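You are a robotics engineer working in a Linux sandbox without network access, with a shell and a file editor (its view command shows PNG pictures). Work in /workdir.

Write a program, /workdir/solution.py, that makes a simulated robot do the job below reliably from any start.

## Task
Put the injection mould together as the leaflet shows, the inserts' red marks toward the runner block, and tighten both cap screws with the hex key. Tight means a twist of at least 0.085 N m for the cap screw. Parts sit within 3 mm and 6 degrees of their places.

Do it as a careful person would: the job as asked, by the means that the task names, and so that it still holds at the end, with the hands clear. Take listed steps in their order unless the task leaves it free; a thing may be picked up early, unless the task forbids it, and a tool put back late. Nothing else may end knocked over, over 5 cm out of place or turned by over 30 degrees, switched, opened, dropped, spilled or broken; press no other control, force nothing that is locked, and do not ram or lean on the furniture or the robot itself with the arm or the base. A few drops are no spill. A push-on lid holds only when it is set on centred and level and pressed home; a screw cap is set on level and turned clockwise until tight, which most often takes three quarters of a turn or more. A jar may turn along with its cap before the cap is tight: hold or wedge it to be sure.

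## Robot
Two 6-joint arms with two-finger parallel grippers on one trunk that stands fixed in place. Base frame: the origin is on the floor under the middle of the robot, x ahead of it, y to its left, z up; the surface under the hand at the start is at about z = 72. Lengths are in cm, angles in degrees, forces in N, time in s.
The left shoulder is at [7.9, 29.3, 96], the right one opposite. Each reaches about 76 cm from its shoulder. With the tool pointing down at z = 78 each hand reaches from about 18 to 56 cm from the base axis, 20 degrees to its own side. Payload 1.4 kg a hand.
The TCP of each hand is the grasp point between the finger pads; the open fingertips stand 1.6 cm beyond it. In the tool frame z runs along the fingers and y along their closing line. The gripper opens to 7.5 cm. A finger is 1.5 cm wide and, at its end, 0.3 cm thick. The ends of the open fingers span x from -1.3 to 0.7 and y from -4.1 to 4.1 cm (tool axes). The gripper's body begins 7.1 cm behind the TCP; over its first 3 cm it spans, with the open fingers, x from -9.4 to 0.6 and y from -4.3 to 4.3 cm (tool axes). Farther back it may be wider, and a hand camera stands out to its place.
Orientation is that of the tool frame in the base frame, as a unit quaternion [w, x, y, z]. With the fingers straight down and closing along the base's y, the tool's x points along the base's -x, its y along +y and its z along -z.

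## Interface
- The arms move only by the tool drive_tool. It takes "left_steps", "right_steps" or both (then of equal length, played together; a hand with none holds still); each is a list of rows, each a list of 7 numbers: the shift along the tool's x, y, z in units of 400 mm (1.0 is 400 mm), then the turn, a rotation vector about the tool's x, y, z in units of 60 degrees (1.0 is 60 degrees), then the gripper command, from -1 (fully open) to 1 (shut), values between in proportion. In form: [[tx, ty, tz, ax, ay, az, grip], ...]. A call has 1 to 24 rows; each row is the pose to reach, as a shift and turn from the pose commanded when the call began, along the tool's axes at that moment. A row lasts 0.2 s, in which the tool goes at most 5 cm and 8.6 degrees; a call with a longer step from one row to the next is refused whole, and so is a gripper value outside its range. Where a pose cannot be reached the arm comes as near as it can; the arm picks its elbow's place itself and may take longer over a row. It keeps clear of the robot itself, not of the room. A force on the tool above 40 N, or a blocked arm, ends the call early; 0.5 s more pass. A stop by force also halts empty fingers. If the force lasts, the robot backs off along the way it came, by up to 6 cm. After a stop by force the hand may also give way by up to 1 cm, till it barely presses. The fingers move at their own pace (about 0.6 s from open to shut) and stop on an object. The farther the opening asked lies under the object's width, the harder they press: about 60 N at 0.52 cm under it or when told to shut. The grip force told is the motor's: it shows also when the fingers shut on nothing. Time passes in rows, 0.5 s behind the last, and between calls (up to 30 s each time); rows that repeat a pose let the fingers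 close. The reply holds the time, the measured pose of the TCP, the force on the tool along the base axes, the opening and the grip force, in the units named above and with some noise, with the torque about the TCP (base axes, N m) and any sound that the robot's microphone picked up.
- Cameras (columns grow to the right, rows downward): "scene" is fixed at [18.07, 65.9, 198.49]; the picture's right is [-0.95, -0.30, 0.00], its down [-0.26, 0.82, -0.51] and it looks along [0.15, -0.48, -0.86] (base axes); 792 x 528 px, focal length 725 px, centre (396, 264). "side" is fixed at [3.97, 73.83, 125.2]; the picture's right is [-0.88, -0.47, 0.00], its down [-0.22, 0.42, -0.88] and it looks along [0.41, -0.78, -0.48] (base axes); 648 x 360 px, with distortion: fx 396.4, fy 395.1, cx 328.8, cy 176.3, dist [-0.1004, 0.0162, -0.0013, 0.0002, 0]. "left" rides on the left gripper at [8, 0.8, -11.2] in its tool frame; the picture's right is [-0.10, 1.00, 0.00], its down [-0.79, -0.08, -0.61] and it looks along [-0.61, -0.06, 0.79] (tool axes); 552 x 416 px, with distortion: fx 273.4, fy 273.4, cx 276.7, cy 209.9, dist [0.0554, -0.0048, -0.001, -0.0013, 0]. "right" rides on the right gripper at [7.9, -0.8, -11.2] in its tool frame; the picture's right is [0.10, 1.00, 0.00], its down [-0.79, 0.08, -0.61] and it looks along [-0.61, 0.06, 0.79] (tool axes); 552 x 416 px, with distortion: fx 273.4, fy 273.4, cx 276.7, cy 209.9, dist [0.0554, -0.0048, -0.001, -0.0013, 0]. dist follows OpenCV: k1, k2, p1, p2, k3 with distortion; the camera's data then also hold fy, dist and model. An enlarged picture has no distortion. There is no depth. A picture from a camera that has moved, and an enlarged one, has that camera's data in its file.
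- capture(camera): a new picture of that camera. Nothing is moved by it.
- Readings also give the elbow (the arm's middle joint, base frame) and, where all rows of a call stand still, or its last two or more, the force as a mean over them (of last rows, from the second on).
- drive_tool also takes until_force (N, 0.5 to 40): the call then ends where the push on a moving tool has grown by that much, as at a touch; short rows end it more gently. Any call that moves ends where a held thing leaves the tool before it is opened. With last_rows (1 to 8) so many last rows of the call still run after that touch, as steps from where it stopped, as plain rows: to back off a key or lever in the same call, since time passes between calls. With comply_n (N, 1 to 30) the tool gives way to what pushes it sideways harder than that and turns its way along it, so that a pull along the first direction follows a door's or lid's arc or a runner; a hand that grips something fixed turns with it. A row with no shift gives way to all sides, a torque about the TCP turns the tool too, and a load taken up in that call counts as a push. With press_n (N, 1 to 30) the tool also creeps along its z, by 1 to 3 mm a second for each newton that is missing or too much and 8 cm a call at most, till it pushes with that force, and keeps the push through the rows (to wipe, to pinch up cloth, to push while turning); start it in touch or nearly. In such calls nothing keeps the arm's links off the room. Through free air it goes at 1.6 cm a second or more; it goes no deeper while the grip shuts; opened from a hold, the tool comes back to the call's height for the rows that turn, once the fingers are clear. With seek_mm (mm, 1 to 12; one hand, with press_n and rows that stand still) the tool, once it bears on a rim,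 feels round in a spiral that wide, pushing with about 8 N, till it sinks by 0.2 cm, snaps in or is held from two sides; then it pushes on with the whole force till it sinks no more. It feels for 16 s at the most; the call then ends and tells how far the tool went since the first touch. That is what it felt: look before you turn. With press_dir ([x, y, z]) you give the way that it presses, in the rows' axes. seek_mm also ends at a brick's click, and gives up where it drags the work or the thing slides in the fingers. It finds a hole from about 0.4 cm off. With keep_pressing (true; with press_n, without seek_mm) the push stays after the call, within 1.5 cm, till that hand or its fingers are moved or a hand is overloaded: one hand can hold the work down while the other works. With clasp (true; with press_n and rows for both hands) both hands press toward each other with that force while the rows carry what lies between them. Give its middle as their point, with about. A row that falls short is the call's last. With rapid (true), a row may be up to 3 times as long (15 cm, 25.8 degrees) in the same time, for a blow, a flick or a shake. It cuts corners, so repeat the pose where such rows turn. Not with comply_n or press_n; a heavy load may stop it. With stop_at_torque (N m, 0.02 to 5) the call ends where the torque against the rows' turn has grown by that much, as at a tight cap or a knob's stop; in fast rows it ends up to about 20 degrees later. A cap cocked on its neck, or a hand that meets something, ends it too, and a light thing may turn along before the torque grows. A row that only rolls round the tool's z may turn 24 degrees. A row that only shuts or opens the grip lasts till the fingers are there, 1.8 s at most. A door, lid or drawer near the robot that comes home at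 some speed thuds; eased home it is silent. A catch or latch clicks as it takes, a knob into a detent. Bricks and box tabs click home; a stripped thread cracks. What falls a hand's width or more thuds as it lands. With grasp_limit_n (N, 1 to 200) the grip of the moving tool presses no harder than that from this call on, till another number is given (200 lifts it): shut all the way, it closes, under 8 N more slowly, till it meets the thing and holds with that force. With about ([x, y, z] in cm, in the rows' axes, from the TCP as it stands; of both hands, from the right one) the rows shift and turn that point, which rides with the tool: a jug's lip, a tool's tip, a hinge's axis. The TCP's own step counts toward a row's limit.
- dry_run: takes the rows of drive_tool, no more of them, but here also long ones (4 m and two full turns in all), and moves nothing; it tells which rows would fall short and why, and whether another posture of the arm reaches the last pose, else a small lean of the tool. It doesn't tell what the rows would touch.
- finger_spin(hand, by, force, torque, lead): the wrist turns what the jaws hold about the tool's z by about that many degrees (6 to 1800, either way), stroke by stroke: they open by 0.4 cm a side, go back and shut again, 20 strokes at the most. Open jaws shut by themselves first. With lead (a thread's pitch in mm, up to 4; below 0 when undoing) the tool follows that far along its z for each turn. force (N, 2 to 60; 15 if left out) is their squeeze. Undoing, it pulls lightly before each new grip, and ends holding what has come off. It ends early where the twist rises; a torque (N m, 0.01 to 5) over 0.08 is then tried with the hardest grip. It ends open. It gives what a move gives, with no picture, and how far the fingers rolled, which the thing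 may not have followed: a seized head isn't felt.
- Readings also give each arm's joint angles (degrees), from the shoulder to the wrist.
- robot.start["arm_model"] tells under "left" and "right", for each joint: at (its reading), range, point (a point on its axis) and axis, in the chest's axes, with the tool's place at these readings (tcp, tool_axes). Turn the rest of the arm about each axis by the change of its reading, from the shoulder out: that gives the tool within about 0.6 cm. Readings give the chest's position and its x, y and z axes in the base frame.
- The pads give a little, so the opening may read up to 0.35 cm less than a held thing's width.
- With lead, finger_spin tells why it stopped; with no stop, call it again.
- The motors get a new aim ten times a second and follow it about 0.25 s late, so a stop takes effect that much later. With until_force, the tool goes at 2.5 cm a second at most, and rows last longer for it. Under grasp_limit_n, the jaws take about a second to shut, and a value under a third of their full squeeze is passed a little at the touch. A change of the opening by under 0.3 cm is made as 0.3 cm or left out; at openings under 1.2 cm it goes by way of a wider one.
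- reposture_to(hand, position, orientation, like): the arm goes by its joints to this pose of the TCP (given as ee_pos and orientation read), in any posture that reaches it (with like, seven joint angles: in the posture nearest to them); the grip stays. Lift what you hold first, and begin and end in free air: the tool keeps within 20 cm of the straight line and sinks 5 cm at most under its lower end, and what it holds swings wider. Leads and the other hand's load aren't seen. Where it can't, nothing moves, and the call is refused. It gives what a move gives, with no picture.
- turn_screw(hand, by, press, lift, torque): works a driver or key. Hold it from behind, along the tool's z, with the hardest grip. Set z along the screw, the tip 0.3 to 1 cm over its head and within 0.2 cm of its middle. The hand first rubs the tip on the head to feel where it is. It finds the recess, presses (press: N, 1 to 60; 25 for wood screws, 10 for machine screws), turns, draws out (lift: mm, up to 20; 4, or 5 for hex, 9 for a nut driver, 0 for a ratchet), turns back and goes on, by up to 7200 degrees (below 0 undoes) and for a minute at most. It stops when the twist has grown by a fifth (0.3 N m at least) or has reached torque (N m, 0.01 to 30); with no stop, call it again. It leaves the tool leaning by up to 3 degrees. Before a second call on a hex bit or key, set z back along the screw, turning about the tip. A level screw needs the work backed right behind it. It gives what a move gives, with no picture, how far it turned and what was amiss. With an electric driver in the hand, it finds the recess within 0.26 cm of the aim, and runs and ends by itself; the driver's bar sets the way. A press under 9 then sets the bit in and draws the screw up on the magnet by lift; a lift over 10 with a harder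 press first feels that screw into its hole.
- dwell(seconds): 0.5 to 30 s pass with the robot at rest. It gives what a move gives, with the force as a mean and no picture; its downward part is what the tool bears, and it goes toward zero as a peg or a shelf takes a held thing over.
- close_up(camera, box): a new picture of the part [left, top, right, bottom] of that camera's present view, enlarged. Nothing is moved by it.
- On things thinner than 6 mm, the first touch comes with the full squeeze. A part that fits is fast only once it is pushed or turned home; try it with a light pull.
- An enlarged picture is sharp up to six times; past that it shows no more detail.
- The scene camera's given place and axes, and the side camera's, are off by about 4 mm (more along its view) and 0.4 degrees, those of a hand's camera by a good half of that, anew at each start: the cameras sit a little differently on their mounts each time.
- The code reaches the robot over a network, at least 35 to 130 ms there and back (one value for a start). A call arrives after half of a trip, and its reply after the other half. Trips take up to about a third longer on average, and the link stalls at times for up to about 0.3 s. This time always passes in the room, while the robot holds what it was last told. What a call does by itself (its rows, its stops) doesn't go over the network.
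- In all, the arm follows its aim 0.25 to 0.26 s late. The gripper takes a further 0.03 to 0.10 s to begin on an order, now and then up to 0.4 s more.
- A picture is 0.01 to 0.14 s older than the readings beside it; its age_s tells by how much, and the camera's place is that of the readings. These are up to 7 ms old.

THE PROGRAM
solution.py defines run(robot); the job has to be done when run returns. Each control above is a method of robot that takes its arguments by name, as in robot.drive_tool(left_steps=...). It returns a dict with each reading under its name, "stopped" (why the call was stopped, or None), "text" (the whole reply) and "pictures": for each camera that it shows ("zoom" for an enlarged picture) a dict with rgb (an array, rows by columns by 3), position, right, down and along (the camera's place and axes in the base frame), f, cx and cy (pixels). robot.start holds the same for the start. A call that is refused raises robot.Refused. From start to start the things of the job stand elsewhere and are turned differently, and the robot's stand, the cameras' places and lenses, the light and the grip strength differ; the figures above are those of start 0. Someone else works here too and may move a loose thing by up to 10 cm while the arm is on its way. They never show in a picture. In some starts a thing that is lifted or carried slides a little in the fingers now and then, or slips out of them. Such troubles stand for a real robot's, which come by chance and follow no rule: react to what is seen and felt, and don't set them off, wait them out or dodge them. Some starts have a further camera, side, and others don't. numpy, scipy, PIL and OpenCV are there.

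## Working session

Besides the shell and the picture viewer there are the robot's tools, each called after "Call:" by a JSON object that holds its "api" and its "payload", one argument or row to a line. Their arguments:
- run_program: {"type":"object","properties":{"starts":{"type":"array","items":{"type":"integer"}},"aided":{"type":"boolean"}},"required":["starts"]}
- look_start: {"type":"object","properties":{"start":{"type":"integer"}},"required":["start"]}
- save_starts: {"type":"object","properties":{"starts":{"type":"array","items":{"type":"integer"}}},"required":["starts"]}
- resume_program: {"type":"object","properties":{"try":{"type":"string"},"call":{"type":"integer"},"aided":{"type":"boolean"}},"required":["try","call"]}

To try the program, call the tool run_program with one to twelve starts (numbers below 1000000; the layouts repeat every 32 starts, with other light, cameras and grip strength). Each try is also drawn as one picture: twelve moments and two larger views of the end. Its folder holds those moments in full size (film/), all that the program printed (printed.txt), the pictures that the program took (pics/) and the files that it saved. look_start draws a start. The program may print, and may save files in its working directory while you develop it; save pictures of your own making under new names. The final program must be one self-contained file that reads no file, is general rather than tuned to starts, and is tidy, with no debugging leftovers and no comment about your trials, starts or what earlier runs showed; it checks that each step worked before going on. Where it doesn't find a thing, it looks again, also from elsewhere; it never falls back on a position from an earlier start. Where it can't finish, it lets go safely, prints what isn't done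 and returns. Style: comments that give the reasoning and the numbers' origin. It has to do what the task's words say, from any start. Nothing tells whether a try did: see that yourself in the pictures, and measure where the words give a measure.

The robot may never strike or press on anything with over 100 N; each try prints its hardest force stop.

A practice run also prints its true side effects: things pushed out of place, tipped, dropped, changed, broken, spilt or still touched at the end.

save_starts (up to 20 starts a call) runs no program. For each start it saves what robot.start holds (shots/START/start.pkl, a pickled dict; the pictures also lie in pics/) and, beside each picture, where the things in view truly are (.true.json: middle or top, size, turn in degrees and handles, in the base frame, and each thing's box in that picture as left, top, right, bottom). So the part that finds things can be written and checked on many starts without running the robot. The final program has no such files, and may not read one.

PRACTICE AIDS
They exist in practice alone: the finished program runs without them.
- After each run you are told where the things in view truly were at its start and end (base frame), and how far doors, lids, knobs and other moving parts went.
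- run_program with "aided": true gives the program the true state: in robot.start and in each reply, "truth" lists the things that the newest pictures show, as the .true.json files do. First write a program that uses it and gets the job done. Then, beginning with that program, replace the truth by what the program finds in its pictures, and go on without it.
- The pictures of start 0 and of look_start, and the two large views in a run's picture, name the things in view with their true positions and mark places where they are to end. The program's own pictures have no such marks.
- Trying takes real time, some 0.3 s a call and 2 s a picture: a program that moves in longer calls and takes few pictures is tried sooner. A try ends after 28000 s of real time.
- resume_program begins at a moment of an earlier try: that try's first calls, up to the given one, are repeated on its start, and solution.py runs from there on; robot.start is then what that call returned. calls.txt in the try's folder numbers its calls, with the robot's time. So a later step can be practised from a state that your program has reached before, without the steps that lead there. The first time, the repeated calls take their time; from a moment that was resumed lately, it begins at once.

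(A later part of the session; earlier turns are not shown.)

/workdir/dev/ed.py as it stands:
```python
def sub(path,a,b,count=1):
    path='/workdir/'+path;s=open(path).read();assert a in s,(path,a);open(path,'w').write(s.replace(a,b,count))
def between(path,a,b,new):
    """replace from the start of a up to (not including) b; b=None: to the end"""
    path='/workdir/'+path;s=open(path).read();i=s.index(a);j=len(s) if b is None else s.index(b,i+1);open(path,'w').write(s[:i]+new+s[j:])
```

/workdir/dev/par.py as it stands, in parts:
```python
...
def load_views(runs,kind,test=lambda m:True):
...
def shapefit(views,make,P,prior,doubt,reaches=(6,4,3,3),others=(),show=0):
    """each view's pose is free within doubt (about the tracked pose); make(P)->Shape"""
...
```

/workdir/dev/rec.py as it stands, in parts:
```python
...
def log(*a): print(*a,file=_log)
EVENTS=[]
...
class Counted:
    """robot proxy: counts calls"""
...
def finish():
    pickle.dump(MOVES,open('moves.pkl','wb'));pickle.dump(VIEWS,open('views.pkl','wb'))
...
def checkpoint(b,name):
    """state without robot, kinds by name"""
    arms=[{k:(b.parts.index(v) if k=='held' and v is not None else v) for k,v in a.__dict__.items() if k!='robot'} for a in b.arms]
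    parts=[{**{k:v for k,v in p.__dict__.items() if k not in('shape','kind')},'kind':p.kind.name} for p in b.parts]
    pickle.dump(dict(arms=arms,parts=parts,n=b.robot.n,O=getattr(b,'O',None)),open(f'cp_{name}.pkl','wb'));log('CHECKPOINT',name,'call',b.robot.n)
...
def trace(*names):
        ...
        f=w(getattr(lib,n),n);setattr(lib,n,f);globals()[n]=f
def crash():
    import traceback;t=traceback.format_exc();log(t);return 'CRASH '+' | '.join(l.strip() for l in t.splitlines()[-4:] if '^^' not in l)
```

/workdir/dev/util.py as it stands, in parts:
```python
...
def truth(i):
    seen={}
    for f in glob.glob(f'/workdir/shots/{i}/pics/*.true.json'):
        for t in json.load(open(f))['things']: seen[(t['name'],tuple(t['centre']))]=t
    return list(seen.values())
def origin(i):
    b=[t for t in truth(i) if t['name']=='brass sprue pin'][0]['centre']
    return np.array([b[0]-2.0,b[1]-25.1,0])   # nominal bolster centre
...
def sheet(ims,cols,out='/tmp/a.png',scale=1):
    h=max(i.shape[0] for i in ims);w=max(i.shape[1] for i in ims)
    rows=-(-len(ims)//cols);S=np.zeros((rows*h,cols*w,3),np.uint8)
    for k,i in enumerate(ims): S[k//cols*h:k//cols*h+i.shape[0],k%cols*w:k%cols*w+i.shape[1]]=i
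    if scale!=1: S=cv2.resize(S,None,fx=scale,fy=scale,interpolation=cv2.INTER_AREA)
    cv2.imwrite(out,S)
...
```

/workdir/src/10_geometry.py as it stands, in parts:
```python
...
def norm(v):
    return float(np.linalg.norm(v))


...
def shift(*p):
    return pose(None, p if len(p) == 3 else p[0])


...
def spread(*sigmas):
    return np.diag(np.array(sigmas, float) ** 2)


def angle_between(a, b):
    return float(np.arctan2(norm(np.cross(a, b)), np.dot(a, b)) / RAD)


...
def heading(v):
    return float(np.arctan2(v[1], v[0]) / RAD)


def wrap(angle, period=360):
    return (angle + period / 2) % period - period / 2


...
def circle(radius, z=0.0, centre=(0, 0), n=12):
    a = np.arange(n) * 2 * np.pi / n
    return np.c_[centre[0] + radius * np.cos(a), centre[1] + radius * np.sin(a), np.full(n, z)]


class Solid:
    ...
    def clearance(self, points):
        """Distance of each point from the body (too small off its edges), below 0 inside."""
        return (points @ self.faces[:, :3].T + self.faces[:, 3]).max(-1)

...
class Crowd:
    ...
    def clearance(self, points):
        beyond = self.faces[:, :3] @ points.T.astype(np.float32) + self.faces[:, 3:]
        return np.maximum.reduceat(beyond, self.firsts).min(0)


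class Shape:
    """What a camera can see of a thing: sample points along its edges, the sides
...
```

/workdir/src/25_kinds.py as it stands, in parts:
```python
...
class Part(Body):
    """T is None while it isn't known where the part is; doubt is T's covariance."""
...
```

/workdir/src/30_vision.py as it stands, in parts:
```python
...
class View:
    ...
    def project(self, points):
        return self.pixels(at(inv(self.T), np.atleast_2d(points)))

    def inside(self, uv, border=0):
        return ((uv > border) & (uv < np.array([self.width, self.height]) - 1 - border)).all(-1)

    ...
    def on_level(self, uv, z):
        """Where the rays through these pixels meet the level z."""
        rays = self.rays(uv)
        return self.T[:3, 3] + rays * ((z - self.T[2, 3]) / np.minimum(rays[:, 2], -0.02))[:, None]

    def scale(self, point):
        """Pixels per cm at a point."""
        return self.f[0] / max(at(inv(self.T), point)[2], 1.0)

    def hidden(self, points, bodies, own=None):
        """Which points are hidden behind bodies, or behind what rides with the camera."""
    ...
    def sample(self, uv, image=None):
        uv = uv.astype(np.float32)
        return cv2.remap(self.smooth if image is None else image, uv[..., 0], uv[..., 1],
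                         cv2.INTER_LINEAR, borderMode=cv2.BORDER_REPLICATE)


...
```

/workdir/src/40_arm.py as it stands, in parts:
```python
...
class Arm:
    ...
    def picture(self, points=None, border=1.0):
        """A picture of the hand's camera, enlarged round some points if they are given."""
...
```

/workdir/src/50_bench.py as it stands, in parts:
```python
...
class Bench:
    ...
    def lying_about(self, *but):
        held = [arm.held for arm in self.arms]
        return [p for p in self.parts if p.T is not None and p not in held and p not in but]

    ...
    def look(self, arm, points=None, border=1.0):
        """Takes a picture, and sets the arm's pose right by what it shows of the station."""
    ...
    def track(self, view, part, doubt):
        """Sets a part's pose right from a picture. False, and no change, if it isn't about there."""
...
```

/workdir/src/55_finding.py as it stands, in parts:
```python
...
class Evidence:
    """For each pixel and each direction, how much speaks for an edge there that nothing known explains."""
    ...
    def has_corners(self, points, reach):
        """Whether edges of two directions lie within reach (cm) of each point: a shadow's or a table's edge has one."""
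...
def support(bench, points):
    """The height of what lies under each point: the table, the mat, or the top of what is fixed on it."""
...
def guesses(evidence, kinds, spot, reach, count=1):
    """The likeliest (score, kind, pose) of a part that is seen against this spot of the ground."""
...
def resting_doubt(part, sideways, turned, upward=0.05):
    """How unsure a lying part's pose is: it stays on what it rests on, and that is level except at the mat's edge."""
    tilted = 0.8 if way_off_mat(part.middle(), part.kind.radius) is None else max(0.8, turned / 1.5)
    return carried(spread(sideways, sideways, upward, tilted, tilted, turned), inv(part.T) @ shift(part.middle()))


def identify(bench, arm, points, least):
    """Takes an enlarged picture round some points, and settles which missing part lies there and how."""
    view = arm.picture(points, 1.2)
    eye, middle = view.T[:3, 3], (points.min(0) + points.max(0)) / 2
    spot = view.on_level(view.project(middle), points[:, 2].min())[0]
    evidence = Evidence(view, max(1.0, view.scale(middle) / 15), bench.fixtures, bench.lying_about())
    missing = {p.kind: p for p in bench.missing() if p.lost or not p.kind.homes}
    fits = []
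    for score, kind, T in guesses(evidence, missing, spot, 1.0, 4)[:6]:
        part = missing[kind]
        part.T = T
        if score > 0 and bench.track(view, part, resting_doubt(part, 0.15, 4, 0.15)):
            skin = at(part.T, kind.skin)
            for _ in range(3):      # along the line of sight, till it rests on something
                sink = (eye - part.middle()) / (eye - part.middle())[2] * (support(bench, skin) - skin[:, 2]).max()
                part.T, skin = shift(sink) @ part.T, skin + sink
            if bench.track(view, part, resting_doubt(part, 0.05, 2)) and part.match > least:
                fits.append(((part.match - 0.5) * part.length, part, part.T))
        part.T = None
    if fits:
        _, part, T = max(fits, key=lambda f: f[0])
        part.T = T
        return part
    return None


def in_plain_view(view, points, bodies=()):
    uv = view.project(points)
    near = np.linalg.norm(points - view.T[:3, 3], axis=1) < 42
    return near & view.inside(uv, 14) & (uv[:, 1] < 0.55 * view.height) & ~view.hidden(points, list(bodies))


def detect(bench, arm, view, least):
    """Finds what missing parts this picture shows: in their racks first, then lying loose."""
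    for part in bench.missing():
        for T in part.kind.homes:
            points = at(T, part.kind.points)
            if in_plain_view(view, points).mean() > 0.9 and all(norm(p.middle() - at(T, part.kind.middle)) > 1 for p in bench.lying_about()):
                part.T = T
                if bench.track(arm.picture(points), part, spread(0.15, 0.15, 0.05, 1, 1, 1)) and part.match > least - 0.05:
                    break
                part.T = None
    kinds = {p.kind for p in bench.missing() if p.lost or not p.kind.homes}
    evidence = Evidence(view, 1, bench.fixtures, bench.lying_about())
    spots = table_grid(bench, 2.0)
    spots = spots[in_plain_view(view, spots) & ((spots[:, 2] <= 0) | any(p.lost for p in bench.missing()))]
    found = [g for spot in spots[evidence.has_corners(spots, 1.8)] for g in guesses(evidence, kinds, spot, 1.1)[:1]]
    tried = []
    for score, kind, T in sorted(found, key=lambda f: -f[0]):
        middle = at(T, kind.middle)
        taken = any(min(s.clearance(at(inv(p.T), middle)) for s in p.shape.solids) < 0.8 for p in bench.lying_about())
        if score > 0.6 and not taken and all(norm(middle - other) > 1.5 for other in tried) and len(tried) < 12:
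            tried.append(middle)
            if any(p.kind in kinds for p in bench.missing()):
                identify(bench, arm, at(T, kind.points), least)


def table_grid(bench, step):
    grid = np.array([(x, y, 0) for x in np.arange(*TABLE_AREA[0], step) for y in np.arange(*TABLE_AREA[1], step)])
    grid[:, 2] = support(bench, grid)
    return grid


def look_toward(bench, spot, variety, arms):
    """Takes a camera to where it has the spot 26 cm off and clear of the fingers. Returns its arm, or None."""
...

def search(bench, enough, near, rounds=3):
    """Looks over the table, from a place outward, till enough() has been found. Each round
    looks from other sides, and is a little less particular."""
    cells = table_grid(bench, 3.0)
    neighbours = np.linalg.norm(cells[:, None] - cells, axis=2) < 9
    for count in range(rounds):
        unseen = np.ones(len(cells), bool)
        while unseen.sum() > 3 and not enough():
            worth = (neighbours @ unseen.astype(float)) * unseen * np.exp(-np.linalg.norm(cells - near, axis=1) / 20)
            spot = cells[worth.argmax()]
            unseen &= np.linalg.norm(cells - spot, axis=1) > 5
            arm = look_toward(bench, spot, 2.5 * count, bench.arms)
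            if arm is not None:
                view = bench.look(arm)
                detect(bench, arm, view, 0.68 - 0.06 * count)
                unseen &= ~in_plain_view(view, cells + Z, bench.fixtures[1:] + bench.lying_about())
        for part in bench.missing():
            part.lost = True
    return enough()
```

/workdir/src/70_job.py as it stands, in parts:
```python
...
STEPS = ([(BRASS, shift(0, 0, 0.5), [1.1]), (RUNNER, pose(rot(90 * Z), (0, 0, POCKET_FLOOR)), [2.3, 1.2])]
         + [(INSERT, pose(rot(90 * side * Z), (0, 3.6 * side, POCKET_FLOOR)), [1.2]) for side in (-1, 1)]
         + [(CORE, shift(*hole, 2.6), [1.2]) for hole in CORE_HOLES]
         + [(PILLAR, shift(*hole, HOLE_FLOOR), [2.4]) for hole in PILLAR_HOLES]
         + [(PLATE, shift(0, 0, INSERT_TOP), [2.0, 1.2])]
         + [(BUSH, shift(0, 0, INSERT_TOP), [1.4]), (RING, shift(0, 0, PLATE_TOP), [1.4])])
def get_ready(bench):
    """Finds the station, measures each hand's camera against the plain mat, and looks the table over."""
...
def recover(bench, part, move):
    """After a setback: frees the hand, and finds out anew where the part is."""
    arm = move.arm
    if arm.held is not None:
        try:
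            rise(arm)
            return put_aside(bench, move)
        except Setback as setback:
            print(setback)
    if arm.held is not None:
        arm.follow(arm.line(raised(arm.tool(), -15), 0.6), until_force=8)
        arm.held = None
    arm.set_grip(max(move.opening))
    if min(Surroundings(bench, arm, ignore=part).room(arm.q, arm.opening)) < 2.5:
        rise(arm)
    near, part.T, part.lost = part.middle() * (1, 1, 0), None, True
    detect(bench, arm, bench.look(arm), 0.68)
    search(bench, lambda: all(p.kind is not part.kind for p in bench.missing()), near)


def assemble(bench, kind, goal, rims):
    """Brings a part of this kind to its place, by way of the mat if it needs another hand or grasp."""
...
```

View /tmp/a.png

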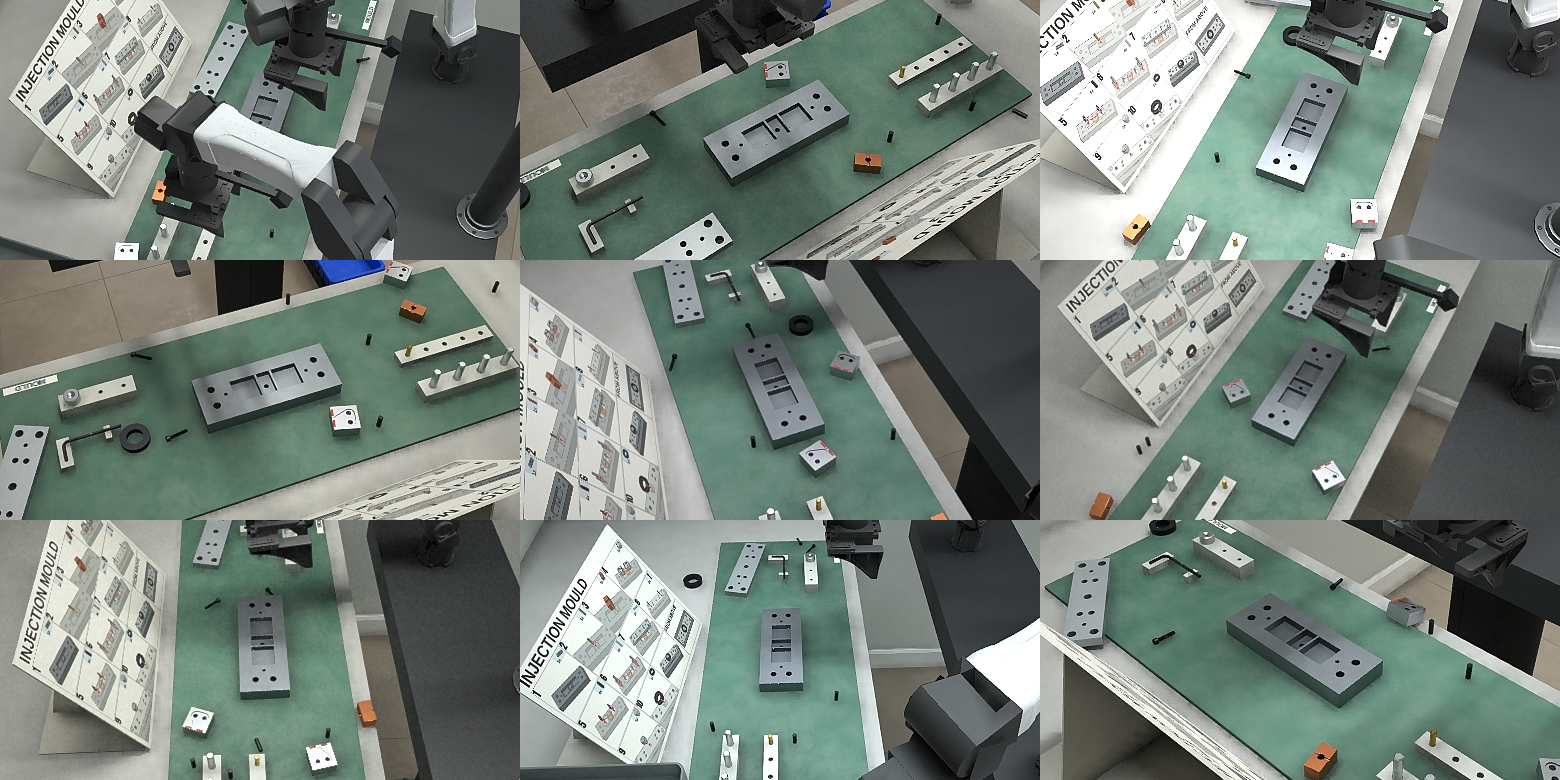

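```bash
cd /workdir && ./p - <<'E'
from ed import *
between('src/55_finding.py',"def identify(","def in_plain_view(",'''def has_its_colours(view, part):
    """Copper and brass are warm; pins, screws, ring and key nearly black; steel is neither warm nor the mat's green."""
    def colour(points):
        uv = view.project(at(part.T, points))
        return np.median(view.sample(uv[None])[0], 0) + 5
    solids = part.shape.solids
    red, green, blue = colour(np.concatenate([s.centre + k * (s.corners - s.centre) for s in solids for k in (0.2, 0.5, 0.8)]))
    if part.kind in (BRASS, RUNNER):
        return red > 1.35 * blue
    if part.kind is INSERT and part.T[2, 2] > 0.8:
        marks = colour([(-1.9, y, 2.42) for y in (-1.3, -1, -0.7, 0.7, 1, 1.3)])
        if marks[0] < 1.12 * marks[1]:
            return False
    dark = red + green + blue < 2.1 * np.median(view.rgb[::8, ::8])
    return red < 1.35 * blue and (dark if part.kind in (CORE, SCREW, RING, KEY) else green < 0.57 * (red + blue))


def certainty(bench, view, part):
    """The share of a fitted part's edges that the picture shows, lessened if one of its sides is
    wanting (a long straight edge would pass for a block) or if much of it is out of sight."""
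    outline, points = view.outlines[0], part.points()
    sides = [outline.good[facing].mean() for way in circle(1.0, n=8)[:, :2]
             for facing in [outline.normal @ way > 0.6] if facing.sum() > 5]
    shown = (view.inside(view.project(points)) & ~view.hidden(points, bench.fixtures[1:] + bench.lying_about(part))).mean()
    return has_its_colours(view, part) * min(part.match, min(sides, default=0) + 0.35, shown + 0.3)


def identify(bench, arm, points, least):
    """Settles in an enlarged picture which missing part lies about these points, and how.
    Tells whether something was seen there that is worth another look."""
    missing = {p.kind: p for p in bench.missing() if p.lost or not p.kind.homes}
    for _ in range(2):
        view = arm.picture(points, 1.5)
        eye, middle = view.T[:3, 3], (points.min(0) + points.max(0)) / 2
        spot = view.on_level(view.project(middle), points[:, 2].min())[0]
        evidence = Evidence(view, max(1.0, view.scale(middle) / 15), bench.fixtures, bench.lying_about())
        fits = []
        for score, kind, T in guesses(evidence, missing, spot, 1.0, 4):
            part = missing[kind]
            part.T = T
            if score > 0 and len(fits) < 5 and has_its_colours(view, part) and bench.track(view, part, resting_doubt(part, 0.15, 4, 0.15)):
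                skin = at(part.T, kind.skin)
                for _ in range(3):      # along the line of sight, till it rests on something
                    sink = (eye - part.middle()) / (eye - part.middle())[2] * (support(bench, skin) - skin[:, 2]).max()
                    part.T, skin = shift(sink) @ part.T, skin + sink
                if bench.track(view, part, resting_doubt(part, 0.05, 2)):
                    fits.append(((part.match - 0.6) * part.length, certainty(bench, view, part), part, part.T))
            part.T = None
        if not fits:
            return False
        _, sure, part, T = max(fits, key=lambda f: (f[1] > least, f[0]))
        points = at(T, part.kind.points)
        if view.inside(view.project(points)).all():
            break
    if sure > least:
        part.T = T
    return 0.4 < sure <= least


''')
between('src/55_finding.py',"def detect(","def table_grid(",'''def detect(bench, arm, view, least):
    """Finds what missing parts this picture shows: in their racks first, then lying loose. Returns the doubtful places."""
    for part in bench.missing():
        for T in part.kind.homes:
            points = at(T, part.kind.points)
            if in_plain_view(view, points).mean() > 0.9 and all(norm(p.middle() - at(T, part.kind.middle)) > 1 for p in bench.lying_about()):
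                part.T, near = T, arm.picture(points)
                if bench.track(near, part, spread(0.15, 0.15, 0.05, 1, 1, 1)) and part.match > least - 0.15 and has_its_colours(near, part):
                    break
                part.T = None
    kinds = {p.kind for p in bench.missing() if p.lost or not p.kind.homes}
    evidence = Evidence(view, 1, bench.fixtures, bench.lying_about())
    spots = table_grid(bench, 2.0)
    spots = spots[in_plain_view(view, spots) & ((spots[:, 2] <= 0) | any(p.lost for p in bench.missing()))]
    found = [g for spot in spots[evidence.has_corners(spots, 1.8)] for g in guesses(evidence, kinds, spot, 1.1)]
    tried, doubtful = [], []
    for score, kind, T in sorted(found, key=lambda f: -f[0]):
        middle = at(T, kind.middle)
        if score < 0.6 or len(tried) > 9:
            break
        taken = any(min(s.clearance(at(inv(p.T), middle)) for s in p.shape.solids) < 0.8 for p in bench.lying_about())
        if (not taken and all(norm(middle - other) > 2 for other in tried)
                and any(p.kind is kind for p in bench.missing()) and has_its_colours(view, Part(kind, T))):
            tried.append(middle)
            if identify(bench, arm, at(T, kind.points), least):
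                doubtful.append(middle)
    return doubtful


''')
between('src/55_finding.py',"def search(",None,'''def search(bench, enough, near, rounds=3):
    """Looks over the table, from a place outward, till enough() has been found. Each round
    looks from other sides, and is a little less particular."""
    cells = table_grid(bench, 3.0)
    neighbours = np.linalg.norm(cells[:, None] - cells, axis=2) < 9
    for count in range(rounds):
        unseen, doubtful, second_looks = np.ones(len(cells), bool), [], 0
        while (doubtful or unseen.any()) and not enough():
            again = bool(doubtful)
            if again:
                spot, second_looks = doubtful.pop(), second_looks + 1
            else:
                worth = (neighbours @ unseen.astype(float)) * unseen * np.exp(-np.linalg.norm(cells - near, axis=1) / 20)
                spot = cells[worth.argmax()]
            unseen &= np.linalg.norm(cells - spot, axis=1) > 5
            arm = look_toward(bench, spot, 2.5 * (count + again), bench.arms)
            if arm is not None:
                view = bench.look(arm)
                doubtful += detect(bench, arm, view, 0.76 - 0.06 * count)
                doubtful = [d for k, d in enumerate(doubtful) if second_looks < 8 and all(norm(d - e) > 4 for e in doubtful[:k])
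                            and not (again and norm(d - spot) < 4) and all(norm(d - p.middle()) > 2.5 for p in bench.lying_about())]
                unseen &= ~in_plain_view(view, cells + 0.5 * Z, bench.fixtures[1:] + bench.lying_about())
        for part in bench.missing():
            part.lost = True
    return enough()
''')
sub('src/70_job.py',"bench.look(arm), 0.68)","bench.look(arm), 0.76)")
# dev: log certainty; compare with truth
sub('dev/rec.py',"def crash():",'''_cert=lib.certainty
def _cert2(b,v,p):
    c=_cert(b,v,p);log(f'    certainty {p.kind.name} {c:.2f} match {p.match:.2f}',p.middle());return c
lib.certainty=_cert2
def compare(b,i):
    """found parts against the saved truth of this layout"""
    O=origin(i%32)+[0,0,72.8];out=[]
    for p in b.lying_about():
        tr=[t for t in truth(i%32) if t['name']==p.kind.name and 'centre' in t]
        if not tr or p.kind is KEY: continue
        t=min(tr,key=lambda t:norm(np.array(t['centre'])-O-p.middle()));d=p.middle()-(np.array(t['centre'])-O);tilt=angle_between(Z,p.T[:3,2])
        if p.kind.round and p.kind not in(SCREW,BUSH,RING): tilt=min(tilt,180-tilt);t['tilt']=min(t['tilt'],180-t['tilt'])
        yaw=wrap(heading(p.T[:3,0])-t['yaw']) if p.kind is INSERT else 0
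        log('PART',p.kind.name,p.middle(),d,round(tilt),t['tilt'],round(yaw))
        if norm(d)>.6 or abs(tilt-t['tilt'])>8 or abs(yaw)>8: out.append(f"{p.kind.name} off {d} tilt {tilt:.0f}/{t['tilt']} yaw {yaw:.0f}")
    return out
def start_number():
    return int(os.getcwd().split('start')[-1].split('_')[0])
def crash():''')
E
cat > solution.py <<'E'
import sys; sys.path.insert(0,'/workdir/dev')
import rec;from rec import *
rec.trace('detect','identify','look_toward','find_station','take','fit_in','lay_down','line_up','dip','back_off','press_down','let_go','recover','search');from rec import *
def run(robot):
    b=Bench(Counted(robot));out=''
    try:
        get_ready(b);out+=f'ready {b.robot.time} cpu {time.process_time():.0f} missing {[p.kind.name for p in b.missing()]} {compare(b,start_number())};'
        checkpoint(b,'ready')
        for k,step in enumerate(STEPS[:0]):
            t=b.robot.time;log('STEP',k,step[0].name);assemble(b,*step);out+=f' {step[0].name[:4]} {b.robot.time-t:.0f}';checkpoint(b,str(k))
    except Setback as e: out+=f' SETBACK {e}'
    except Exception: out+=crash()
    finally: finish();print(out,EVENTS)
E
```

```text
(no output)
```

Call:
{"api": "run_program", "payload": {
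  "starts": [0,15],
  "aided": true
}}

```text
start 0: the program ran to its end; ended at 213 s after 164 calls; force stops 0; side effects: none; picture: runs/019_start0/film.png
truly, at the start (base frame, cm): guide pillar middle [49.0, 24.5, 76.0], turned -90.0 degrees; guide pillar middle [49.0, 20.0, 76.0], turned -90.0 degrees; guide pillar middle [49.0, 15.5, 76.0], turned -90.0 degrees; guide pillar middle [49.0, 11.0, 76.0], turned -90.0 degrees; brass sprue pin middle [41.5, 10.6, 74.9], turned -90.0 degrees; runner block middle [53.2, 7.0, 74.0], turned -175.0 degrees; cavity insert middle [34.0, 34.3, 73.2], turned -102.0 degrees; cavity insert middle [54.4, 21.2, 74.0], turned -73.0 degrees; core pin middle [30.2, 8.7, 74.1], turned 115.0 degrees; core pin middle [54.7, 30.9, 73.3], turned -41.0 degrees; core pin middle [31.3, 25.0, 74.1], turned -170.0 degrees; core pin middle [22.0, 5.7, 73.3], turned 125.0 degrees; mould plate middle [52.6, -28.0, 73.5], turned 85.0 degrees; sprue bush middle [32.0, -45.0, 75.4], turned -90.0 degrees; locating ring middle [28.1, -63.5, 72.5], turned 159.0 degrees; cap screw middle [54.1, -47.0, 73.2], turned 37.0 degrees
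truly, at the end (base frame, cm): guide pillar middle [49.0, 24.5, 76.0], turned -90.0 degrees; guide pillar middle [49.0, 20.0, 76.0], turned -90.0 degrees; guide pillar middle [49.0, 15.5, 76.0], turned -90.0 degrees; guide pillar middle [49.0, 11.0, 76.0], turned -90.0 degrees; brass sprue pin middle [41.5, 10.6, 74.9], turned -90.0 degrees; runner block middle [53.2, 7.0, 74.0], turned -175.0 degrees; cavity insert middle [34.0, 34.3, 73.2], turned -102.0 degrees; cavity insert middle [54.4, 21.2, 74.0], turned -73.0 degrees; core pin middle [30.2, 8.7, 74.1], turned 115.0 degrees; core pin middle [54.7, 30.9, 73.3], turned -41.0 degrees; core pin middle [31.3, 25.0, 74.1], turned -170.0 degrees; core pin middle [22.0, 5.7, 73.3], turned 125.0 degrees; mould plate middle [52.6, -28.0, 73.5], turned 85.0 degrees; sprue bush middle [32.0, -45.0, 75.4], turned -90.0 degrees; locating ring middle [28.1, -63.5, 72.5], turned 159.0 degrees; cap screw middle [54.1, -47.0, 73.2], turned 37.0 degrees
ready 213.1 cpu 37 missing [] ['cavity insert off [-0.01 -0.1   0.02] tilt 180/0 yaw 90', 'cavity insert off [0.01 0.   0.02] tilt 180/0 yaw 180', 'cap screw off [-31.08   8.7   -0.24] tilt 75/85 yaw 0']; []

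start 15: the program ran to its end; ended at 580 s after 446 calls; force stops 0; side effects: none; picture: runs/019_start15/film.png
truly, at the start (base frame, cm): guide pillar middle [54.0, 19.5, 76.0], turned -90.0 degrees; guide pillar middle [54.0, 15.0, 76.0], turned -90.0 degrees; guide pillar middle [54.0, 10.5, 76.0], turned -90.0 degrees; guide pillar middle [54.0, 6.0, 76.0], turned -90.0 degrees; brass sprue pin middle [46.5, 5.6, 74.9], turned -90.0 degrees; runner block middle [63.7, 18.8, 73.1], turned 13.0 degrees; cavity insert middle [31.4, -4.8, 74.0], turned 147.0 degrees; cavity insert middle [55.0, -12.5, 74.0], turned 145.0 degrees; core pin middle [28.2, 13.3, 73.3], turned -178.0 degrees; core pin middle [64.6, 6.5, 73.3], turned 163.0 degrees; core pin middle [64.2, 4.3, 73.3], turned 10.0 degrees; core pin middle [41.3, 24.0, 73.3], turned -94.0 degrees; mould plate middle [55.0, -46.5, 73.5], turned -88.0 degrees; sprue bush middle [37.0, -50.0, 75.4], turned -90.0 degrees; locating ring middle [42.0, -39.0, 73.3], turned 29.0 degrees; cap screw middle [46.0, -61.7, 73.2], turned -84.0 degrees
truly, at the end (base frame, cm): guide pillar middle [54.0, 19.5, 76.0], turned -90.0 degrees; guide pillar middle [54.0, 15.0, 76.0], turned -90.0 degrees; guide pillar middle [54.0, 10.5, 76.0], turned -90.0 degrees; guide pillar middle [54.0, 6.0, 76.0], turned -90.0 degrees; brass sprue pin middle [46.5, 5.6, 74.9], turned -90.0 degrees; runner block middle [63.7, 18.8, 73.1], turned 13.0 degrees; cavity insert middle [31.4, -4.8, 74.0], turned 147.0 degrees; cavity insert middle [55.0, -12.5, 74.0], turned 145.0 degrees; core pin middle [28.2, 13.3, 73.3], turned -178.0 degrees; core pin middle [64.6, 6.5, 73.3], turned 163.0 degrees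; core pin middle [64.2, 4.3, 73.3], turned 10.0 degrees; core pin middle [41.3, 24.0, 73.3], turned -94.0 degrees; mould plate middle [55.0, -46.5, 73.5], turned -88.0 degrees; sprue bush middle [37.0, -50.0, 75.4], turned -90.0 degrees; locating ring middle [42.0, -39.0, 73.3], turned 29.0 degrees; cap screw middle [46.0, -61.7, 73.2], turned -84.0 degrees
ready 579.4 cpu 54 missing [] ['cavity insert off [-0.01 -0.    0.05] tilt 180/0 yaw -90', 'core pin off [-0.45 -0.96  0.69] tilt 1/0 yaw 0', 'cap screw off [-11.15  24.65   0.24] tilt 94/85 yaw 0']; []
```

```bash
cd /workdir && grep -E "certainty|^  look #" runs/019_start15/log.txt | sed -E 's/ ok=.*//; s/ +/ /g' | awk '/look/{l=$2 $4; next} {print l, $0}' | cut -c1-100 | awk '!s[$1 $3]++' | head -50; grep -c look_toward runs/019_start*/log.txt
```

```text
#3t=30.2  certainty cavity insert 0.96 match 0.96 [10.5 7. 1.18]
#27t=36.5  certainty locating ring 0.77 match 0.77 [ -2.51 -19.49 0.51]
#27t=36.5  certainty cavity insert 0.72 match 0.72 [-21.35 5.18 1.47]
#27t=36.5  certainty mould plate 0.35 match 0.78 [-22.19 5.73 0.1 ]
#27t=36.5  certainty cap screw 0.54 match 0.54 [-21.44 8.47 -0.18]
#27t=36.5  certainty core pin 0.35 match 0.51 [-20.13 12.89 -0.4 ]
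#120t=45.2  certainty core pin 0.88 match 0.88 [19.82 23.96 0.4 ]
#141t=50.3  certainty cap screw 0.64 match 0.66 [ -9.7 -17.53 0.64]
#170t=55.6  certainty cap screw 0.77 match 0.77 [ 1.51 -42.27 0.38]
#204t=60.8  certainty cap screw 0.67 match 0.72 [ -9.64 -17.49 0.62]
#229t=66.0  certainty cap screw 0.54 match 0.54 [ -9.56 -17.66 0.63]
#229t=66.0  certainty core pin 0.55 match 0.55 [ -9.24 -17.43 0.4 ]
#240t=70.1  certainty cap screw 0.69 match 0.73 [ -9.64 -17.54 0.6 ]
#240t=70.1  certainty core pin 0.44 match 0.58 [-20.6 1. -0.43]
#287t=79.3  certainty core pin 0.35 match 0.58 [-16.26 32.85 0.31]
#316t=95.5  certainty runner block 0.50 match 0.74 [19.24 38.31 0.26]
#339t=99.3  certainty runner block 0.65 match 0.77 [19.22 38.36 0.23]
#362t=103.9  certainty runner block 0.93 match 0.93 [19.21 38.31 0.25]
#378t=124.5  certainty cap screw 0.60 match 0.60 [ -9.66 -17.42 0.58]
#388t=127.6  certainty cap screw 0.53 match 0.72 [ -9.65 -17.49 0.63]
#401t=134.5  certainty core pin 0.35 match 0.58 [-16.24 32.9 0.32]
#401t=134.5  certainty cap screw 0.53 match 0.53 [-22.4 21.32 -0.19]
#498t=216.4  certainty cap screw 0.68 match 0.71 [ -9.62 -17.57 0.65]
#515t=219.8  certainty cap screw 0.53 match 0.73 [ -9.62 -17.54 0.64]
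#659t=437.9  certainty cap screw 0.58 match 0.58 [ -9.69 -17.37 0.61]
#672t=441.5  certainty cap screw 0.57 match 0.57 [ -9.67 -17.48 0.62]
#680t=445.5  certainty cap screw 0.51 match 0.51 [ -9.71 -17.32 0.61]
#689t=449.8  certainty cap screw 0.52 match 0.72 [ -9.63 -17.52 0.64]
#710t=491.2  certainty cap screw 0.43 match 0.70 [ -9.68 -17.43 0.6 ]
#717t=498.6  certainty cap screw 0.55 match 0.74 [ -9.62 -17.55 0.64]
#769t=534.6  certainty cap screw 0.45 match 0.66 [ -9.72 -17.4 0.59]
#800t=579.4  certainty cap screw 0.72 match 0.76 [ -9.65 -17.55 0.64]
runs/019_start0/log.txt:34
runs/019_start15/log.txt:95
```

```bash
cd /workdir && for r in 0 15; do grep -B1 "certainty cap screw 0.[67]" runs/019_start$r/log.txt | grep track | cut -c1-40 | head -12 | paste - - - -; done;  grep -B1 "certainty locating" runs/019_start15/log.txt | grep track | cut -c1-40
```

```text
  track #288 cap screw True 0.79/157 [-0	  track #395 cap screw True 0.77/125 [-0	  track #398 cap screw True 0.65/126 [ 0	
  track #144 cap screw True 0.66/161 [ 0	  track #189 cap screw True 0.77/111 [-0	  track #206 cap screw True 0.72/165 [-0	  track #242 cap screw True 0.73/153 [-0
  track #380 cap screw True 0.60/162 [-0	  track #419 cap screw True 0.62/157 [-0	  track #500 cap screw True 0.71/156 [ 0	  track #802 cap screw True 0.76/154 [ 0
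  track #29 locating ring True 0.77/244 
```

```bash
cd /workdir && ./p - <<'E'
from lib import *
g=lambda r,i:cv2.imread(glob.glob(f'/workdir/runs/{r}/dbg/%04d*'%i)[0])
sheet([g('019_start15',i) for i in(144,206,189,29,380)]+[g('019_start0',288)],3)
E
```

```text
(no output)
```

View /tmp/a.png

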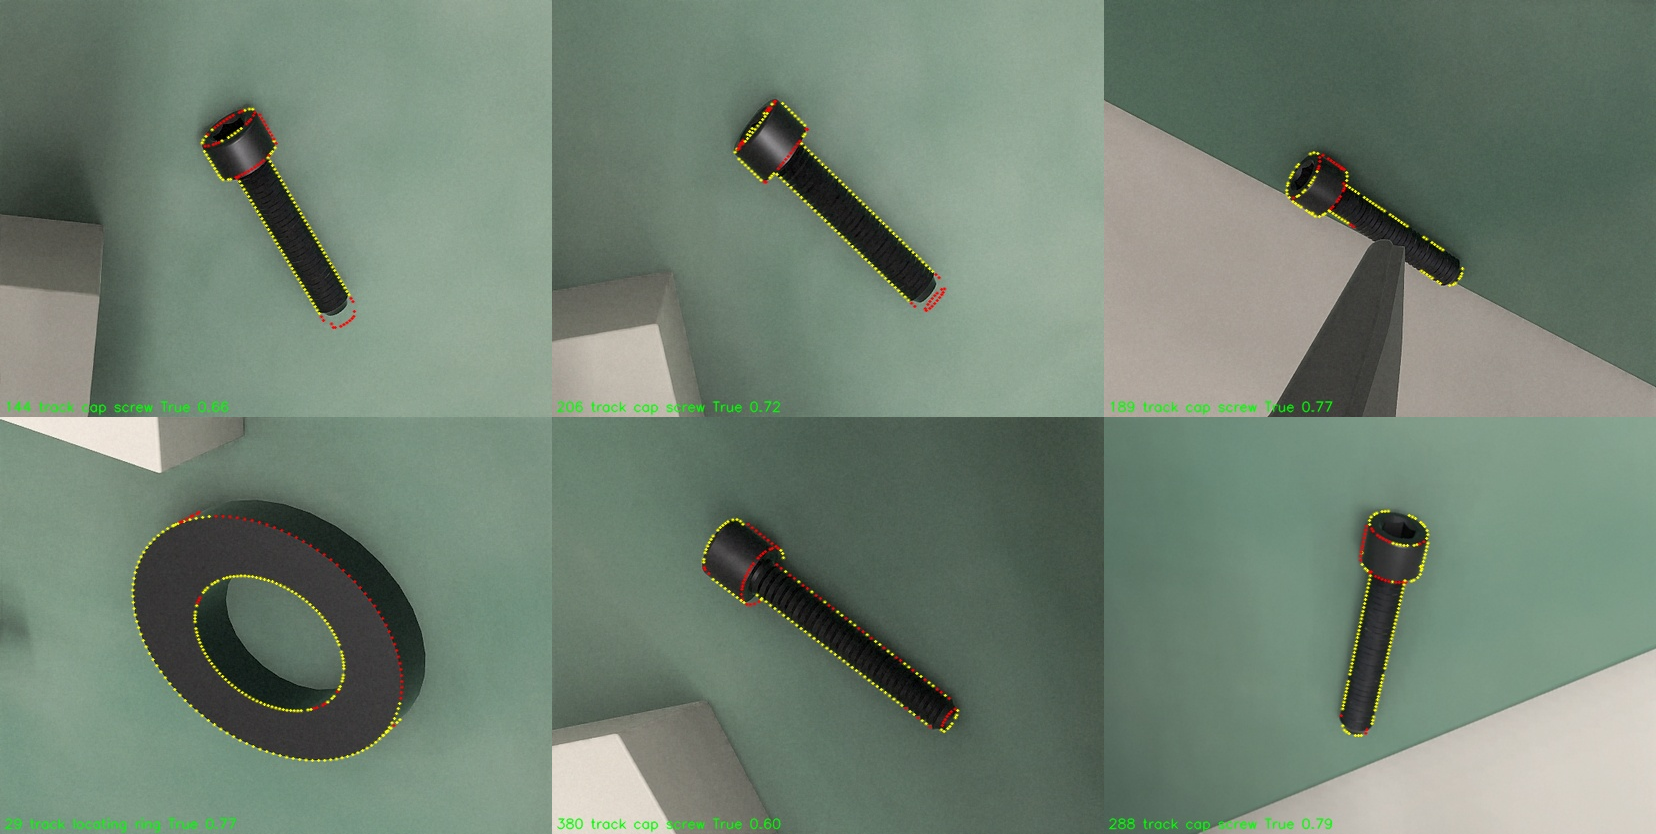

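```bash
cd /workdir && cat dev/par.py
```

```text
from lib import *
from scipy.optimize import least_squares
def parfit(views,T0s,make,P,firm=None,cam=None,rounds=4,first=50,names=None):
    """views: list of View; T0s: body pose per view; make(P)->Shape; each view's body pose is free"""
    P=dict(P);names=names or list(P);Ts=list(T0s)
    for it in range(rounds):
        sh=make(P);rows=[]
        for i,v in enumerate(views):
            b=Body(sh,Ts[i],weights(2,2,2,4,4,4) if firm is None else firm)
            if it==0 and first:
                d,sc=best_shift(v,[Outline(v,b,[])],first);b.T=shift(v.T[:3,:2]@d/v.scale(b.T[:3,3]))@b.T
            fit(v,[b],None,reach=14 if it==0 else 6);Ts[i]=b.T
            o=v.outlines[0];o.search(8 if it<2 else 3);gaps,tr=o.residuals(4 if it<2 else 1.2);_,Jb=o.slopes()
            eye=at(inv(b.T),v.T[:3,3]);E0=sh.seen_from(eye)
            idx=np.array([np.abs(E0[:,:3]-e[:3]).sum(1).argmin() for e in o.edges]);Jp=[]
            for n in names:
                Q=dict(P);Q[n]+=1e-5;E1=make(Q).seen_from(eye)
                if len(E1)!=len(E0): Q[n]-=2e-5;E1=make(Q).seen_from(eye);sg=-1
                else: sg=1
                Jp.append(((E1[idx,:3]-E0[idx,:3])*sg/1e-5*Jb[:,:3]).sum(1))
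            rows.append((np.array(Jp).T,Jb,gaps,tr,b))
        H=np.eye(len(names))*1.;g=np.zeros(len(names))
        for Jp,Jb,gaps,tr,b in rows:
            A=(Jb.T*tr)@Jb+b.firm;Bm=(Jp.T*tr)@Jb;H+=(Jp.T*tr)@Jp-Bm@np.linalg.solve(A,Bm.T);g+=(Jp.T*tr)@gaps-Bm@np.linalg.solve(A,(Jb.T*tr)@gaps)
        d=np.linalg.solve(H,g);sd=np.sqrt(np.diag(np.linalg.inv(H)))
        for n,x in zip(names,d): P[n]+=x
    print({n:'%.3f+-%.3f'%(P[n],s) for n,s in zip(names,sd)},[round(r[4].match,2) for r in rows])
    return P,Ts
def logs(run,tag):
    out=[]
    for f in sorted(glob.glob(f'/workdir/runs/{run}_start*/log.pkl')):
        s=int(f.split('start')[1].split('/')[0]);out+=[(s,View(l[2]),l) for l in pickle.load(open(f,'rb')) if l[0]==tag]
    return out
def tpose(s,name,k=0):
    t=sorted([t for t in truth(s) if t['name']==name],key=lambda t:t['centre'][0])[k]
    return pose(rot(t['yaw']*Z),np.array(t['centre'])-[0,0,t['size'][2]/2])
def parfit2(views,model,P,prior,reaches=(20,12,8,5,4,3,3),quiet=False):
    """model(P,i)->(Shape,T); prior: name->sigma (names not listed stay fixed)"""
    P0=dict(P);P=dict(P);names=list(prior)
    for reach in reaches:
        H=np.diag([1/prior[n]**2 for n in names]);g=H@np.array([P0[n]-P[n] for n in names]);ms=[]
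        for i,v in enumerate(views):
            sh,T=model(P,i);b=Body(sh,T);o=Outline(v,b,[]);v.outlines=[o]
            if not len(o.edges): continue
            o.search(reach);gaps,tr=o.residuals(max(1,reach*.4));o.good=(np.abs(gaps)<1.3)&(tr>.25);ms.append(round(o.good.mean(),2))
            eye=at(inv(T),v.T[:3,3]);E0=sh.seen_from(eye);idx=np.array([np.abs(E0[:,:3]-e[:3]).sum(1).argmin() for e in o.edges]);J=[]
            u0=v.project(at(T,E0[idx,:3]))
            for n in names:
                for e in(1e-4,-1e-4):
                    Q=dict(P);Q[n]+=e;s1,T1=model(Q,i);E1=s1.seen_from(at(inv(T1),v.T[:3,3]))
                    if len(E1)==len(E0): break
                J.append(((v.project(at(T1,E1[idx,:3]))-u0)*o.direction).sum(1)/e)
            J=np.array(J).T;H+=(J.T*tr)@J;g+=(J.T*tr)@gaps
        d=np.linalg.solve(H,g);sd=np.sqrt(np.diag(np.linalg.inv(H)))
        for n,x in zip(names,d): P[n]+=x
    if not quiet: print(' '.join('%s=%.3f(%.3f)'%(n,P[n],s) for n,s in zip(names,sd)));print('match',[float(m) for m in ms])
    return P
from util import loadpic
def pic_files(d):
    calls=[int(l.split()[0]) for l in open(d+'/calls.txt') if l.split()[-1] in('capture','close_up')]
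    fs=sorted(glob.glob(d+'/pics/*.png'),key=lambda f:int(f.split('/')[-1].split('_')[0]))
    return dict(zip(calls[::-1],fs[::-1]))
def load_views(runs,kind,test=lambda m:True):
    out=[]
    for d in [d for r in runs for d in sorted(glob.glob(f'/workdir/runs/{r}*'))]:
        if not glob.glob(d+'/views.pkl'): continue
        last=None;files=pic_files(d)
        for m in pickle.load(open(d+'/views.pkl','rb')):
            if m['kind']==kind and m['call']!=last and test(m):
                f=[files[m['call']]] if m['call'] in files else None;last=m['call']
                if not f: continue
                v=View(loadpic(f[0]),m['T']);v.hiders=[Body(hand_shape(round(m['opening'],1)),m['hiders'][0],.12)];v.meta=m;v.run=d[-11:];out.append(v)
    return out
def shapefit(views,make,P,prior,doubt,reaches=(6,4,3,3),others=(),show=0):
    """each view's pose is free within doubt (about the tracked pose); make(P)->Shape"""
    P0=dict(P);P=dict(P);names=list(prior);tie=np.linalg.inv(doubt);Ts=[v.meta['P'] for v in views]
    for reach in reaches:
        H=np.diag([1/prior[n]**2 for n in names]);g=H@np.array([P0[n]-P[n] for n in names]);ms=[];sh=make(P);back=[]
        for i,v in enumerate(views):
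            b=Body(sh,Ts[i]);o=Outline(v,b,list(others));v.outlines=[o]
            if len(o.edges)<10: continue
            o.search(reach);gaps,tr=o.residuals(max(1,reach*.4));o.good=(np.abs(gaps)<1.3)&(tr>.25);ms.append(o.good.mean())
            Jb=o.slopes()[1];eye=at(inv(b.T),v.T[:3,3]);E0=sh.seen_from(eye);idx=np.array([np.abs(E0[:,:3]-e[:3]).sum(1).argmin() for e in o.edges]);J=[]
            for n in names:
                for e in(1e-5,-1e-5):
                    Q=dict(P);Q[n]+=e;E1=make(Q).seen_from(eye)
                    if len(E1)==len(E0): break
                J.append(((E1[idx,:3]-E0[idx,:3])/e*Jb[:,:3]).sum(1))
            J=np.array(J).T;A=(Jb.T*tr)@Jb+tie;B=(J.T*tr)@Jb;gb=(Jb.T*tr)@gaps-tie@twist(inv(v.meta['P'])@Ts[i])
            H+=(J.T*tr)@J-B@np.linalg.solve(A,B.T);g+=(J.T*tr)@gaps-B@np.linalg.solve(A,gb);back.append((i,A,B,gb))
        d=np.linalg.solve(H,g);sd=np.sqrt(np.diag(np.linalg.inv(H)))
        for n,x in zip(names,d): P[n]+=x
        for i,A,B,gb in back: Ts[i]=Ts[i]@from_twist(np.linalg.solve(A,gb-B.T@d))
    print(len(views),' '.join('%s=%.3f(%.3f)'%(n,P[n],s) for n,s in zip(names,sd)),'match %.2f'%np.mean(ms))
    if show: sheet([draw(v) for v in views[::max(1,len(views)//show)][:show]],3)
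    return P,Ts
```

```bash
cd /workdir && ./p - <<'E'
from ed import *
sub('dev/par.py',"""        for m in pickle.load(open(d+'/views.pkl','rb')):
""","""        for m in sorted(pickle.load(open(d+'/views.pkl','rb')),key=lambda m:(m['call'] or 0,-m.get('match',0))):
""")
from par import *
seen=set()
for i in (0,15,3):
  for t in truth(i):
    if t['name'] not in seen: seen.add(t['name']);print(t['name'],t.get('size'),t.get('tilt'),t['centre'][2])
V=load_views(['019','018'],'cap screw',lambda m:m['match']>.59 and m['P'][0,3]>-19)
def make(P):
    L=P['L'];s=Shape().rod(P['r'],(0,0,P['c']),(0,0,L),1).rod(P['R'],(0,0,L),(0,0,L+P['h']-P['e']),1)
    return s.rim(P['r']-P['d'],0).rim(P['R'],L).rim(P['R']-P['f'],L+P['h'])
P,Ts=shapefit(V,make,dict(L=3.05,r=.28,c=.1,d=.07,R=.5,h=.6,e=.04,f=.04),dict(L=.2,r=.05,c=.03,d=.05,h=.1,e=.02,f=.03),spread(.5,.5,.5,6,6,.1),(12,10,8,6,4,3,3),show=6)
print(np.array([[T[2,3],at(T,(0,0,3.3))[2],np.arcsin(T[2,2])/RAD] for T in Ts]).T)
E
```

```text
guide pillar [1.2, 1.2, 5.6] 0 76.0
brass sprue pin [0.8, 0.8, 3.4] 0 74.9
runner block [2.2, 4.2, 2.4] 0 74.0
cavity insert [4.2, 4.2, 2.4] 0 73.2
core pin [0.8, 0.8, 2.6] 0 74.1
mould plate [21.0, 5.6, 1.4] 0 73.5
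sprue bush [2.6, 2.6, 2.8] 0 75.4
locating ring [4.8, 4.8, 1.1] 0 72.5
cap screw [1.0, 1.0, 3.7] 85 73.2
49 L=3.088(0.007) r=0.292(0.001) c=0.100(0.030) d=0.071(0.005) h=0.615(0.002) e=0.040(0.020) f=0.017(0.002) match 0.53
[[ -0.23  -0.31  -0.97  -0.01   0.63  -0.25   0.2   -0.07  -0.04  -0.43  -1.17  -0.78   0.26   0.26  -0.12   0.3   -0.5    0.18   0.53  -0.21   1.42   0.32  -0.77
   -0.1   -0.9   -0.48   0.07  -0.26  -0.16  -0.25   0.33   0.54  -0.77  -0.47  -0.25   0.37  -0.69  -0.2   -0.38   0.06  -0.67  -0.89  -0.62  -0.77   1.07   2.05
    1.11  -0.41   0.79]
 [ -0.01  -1.45   0.08  -0.33   0.16  -0.04  -0.11  -0.43   0.17  -0.49  -1.44  -1.15   0.03   0.06  -0.17   0.33  -0.42   0.12   0.06  -0.06   0.99  -1.36  -0.58
   -0.24  -0.73  -0.57  -0.18  -0.11   0.01  -0.22   0.41   0.12   0.33  -0.66  -0.03   0.08  -0.81  -1.58  -0.16   0.29  -0.92  -1.21  -0.76  -1.46   0.44   1.6
    1.06  -0.64  -0.32]
 [  3.93 -20.2   18.52  -5.62  -8.22   3.56  -5.33  -6.26   3.75  -1.    -4.53  -6.52  -4.12  -3.45  -0.87   0.53   1.42  -1.06  -8.14   2.55  -7.44 -30.62   3.34
   -2.34   2.87  -1.64  -4.34   2.68   2.86   0.61   1.47  -7.26  19.59  -3.35   3.84  -4.88  -2.07 -24.72   3.87   3.93  -4.43  -5.49  -2.43 -12.02 -10.97  -7.76
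   -0.9   -4.   -19.64]]
```

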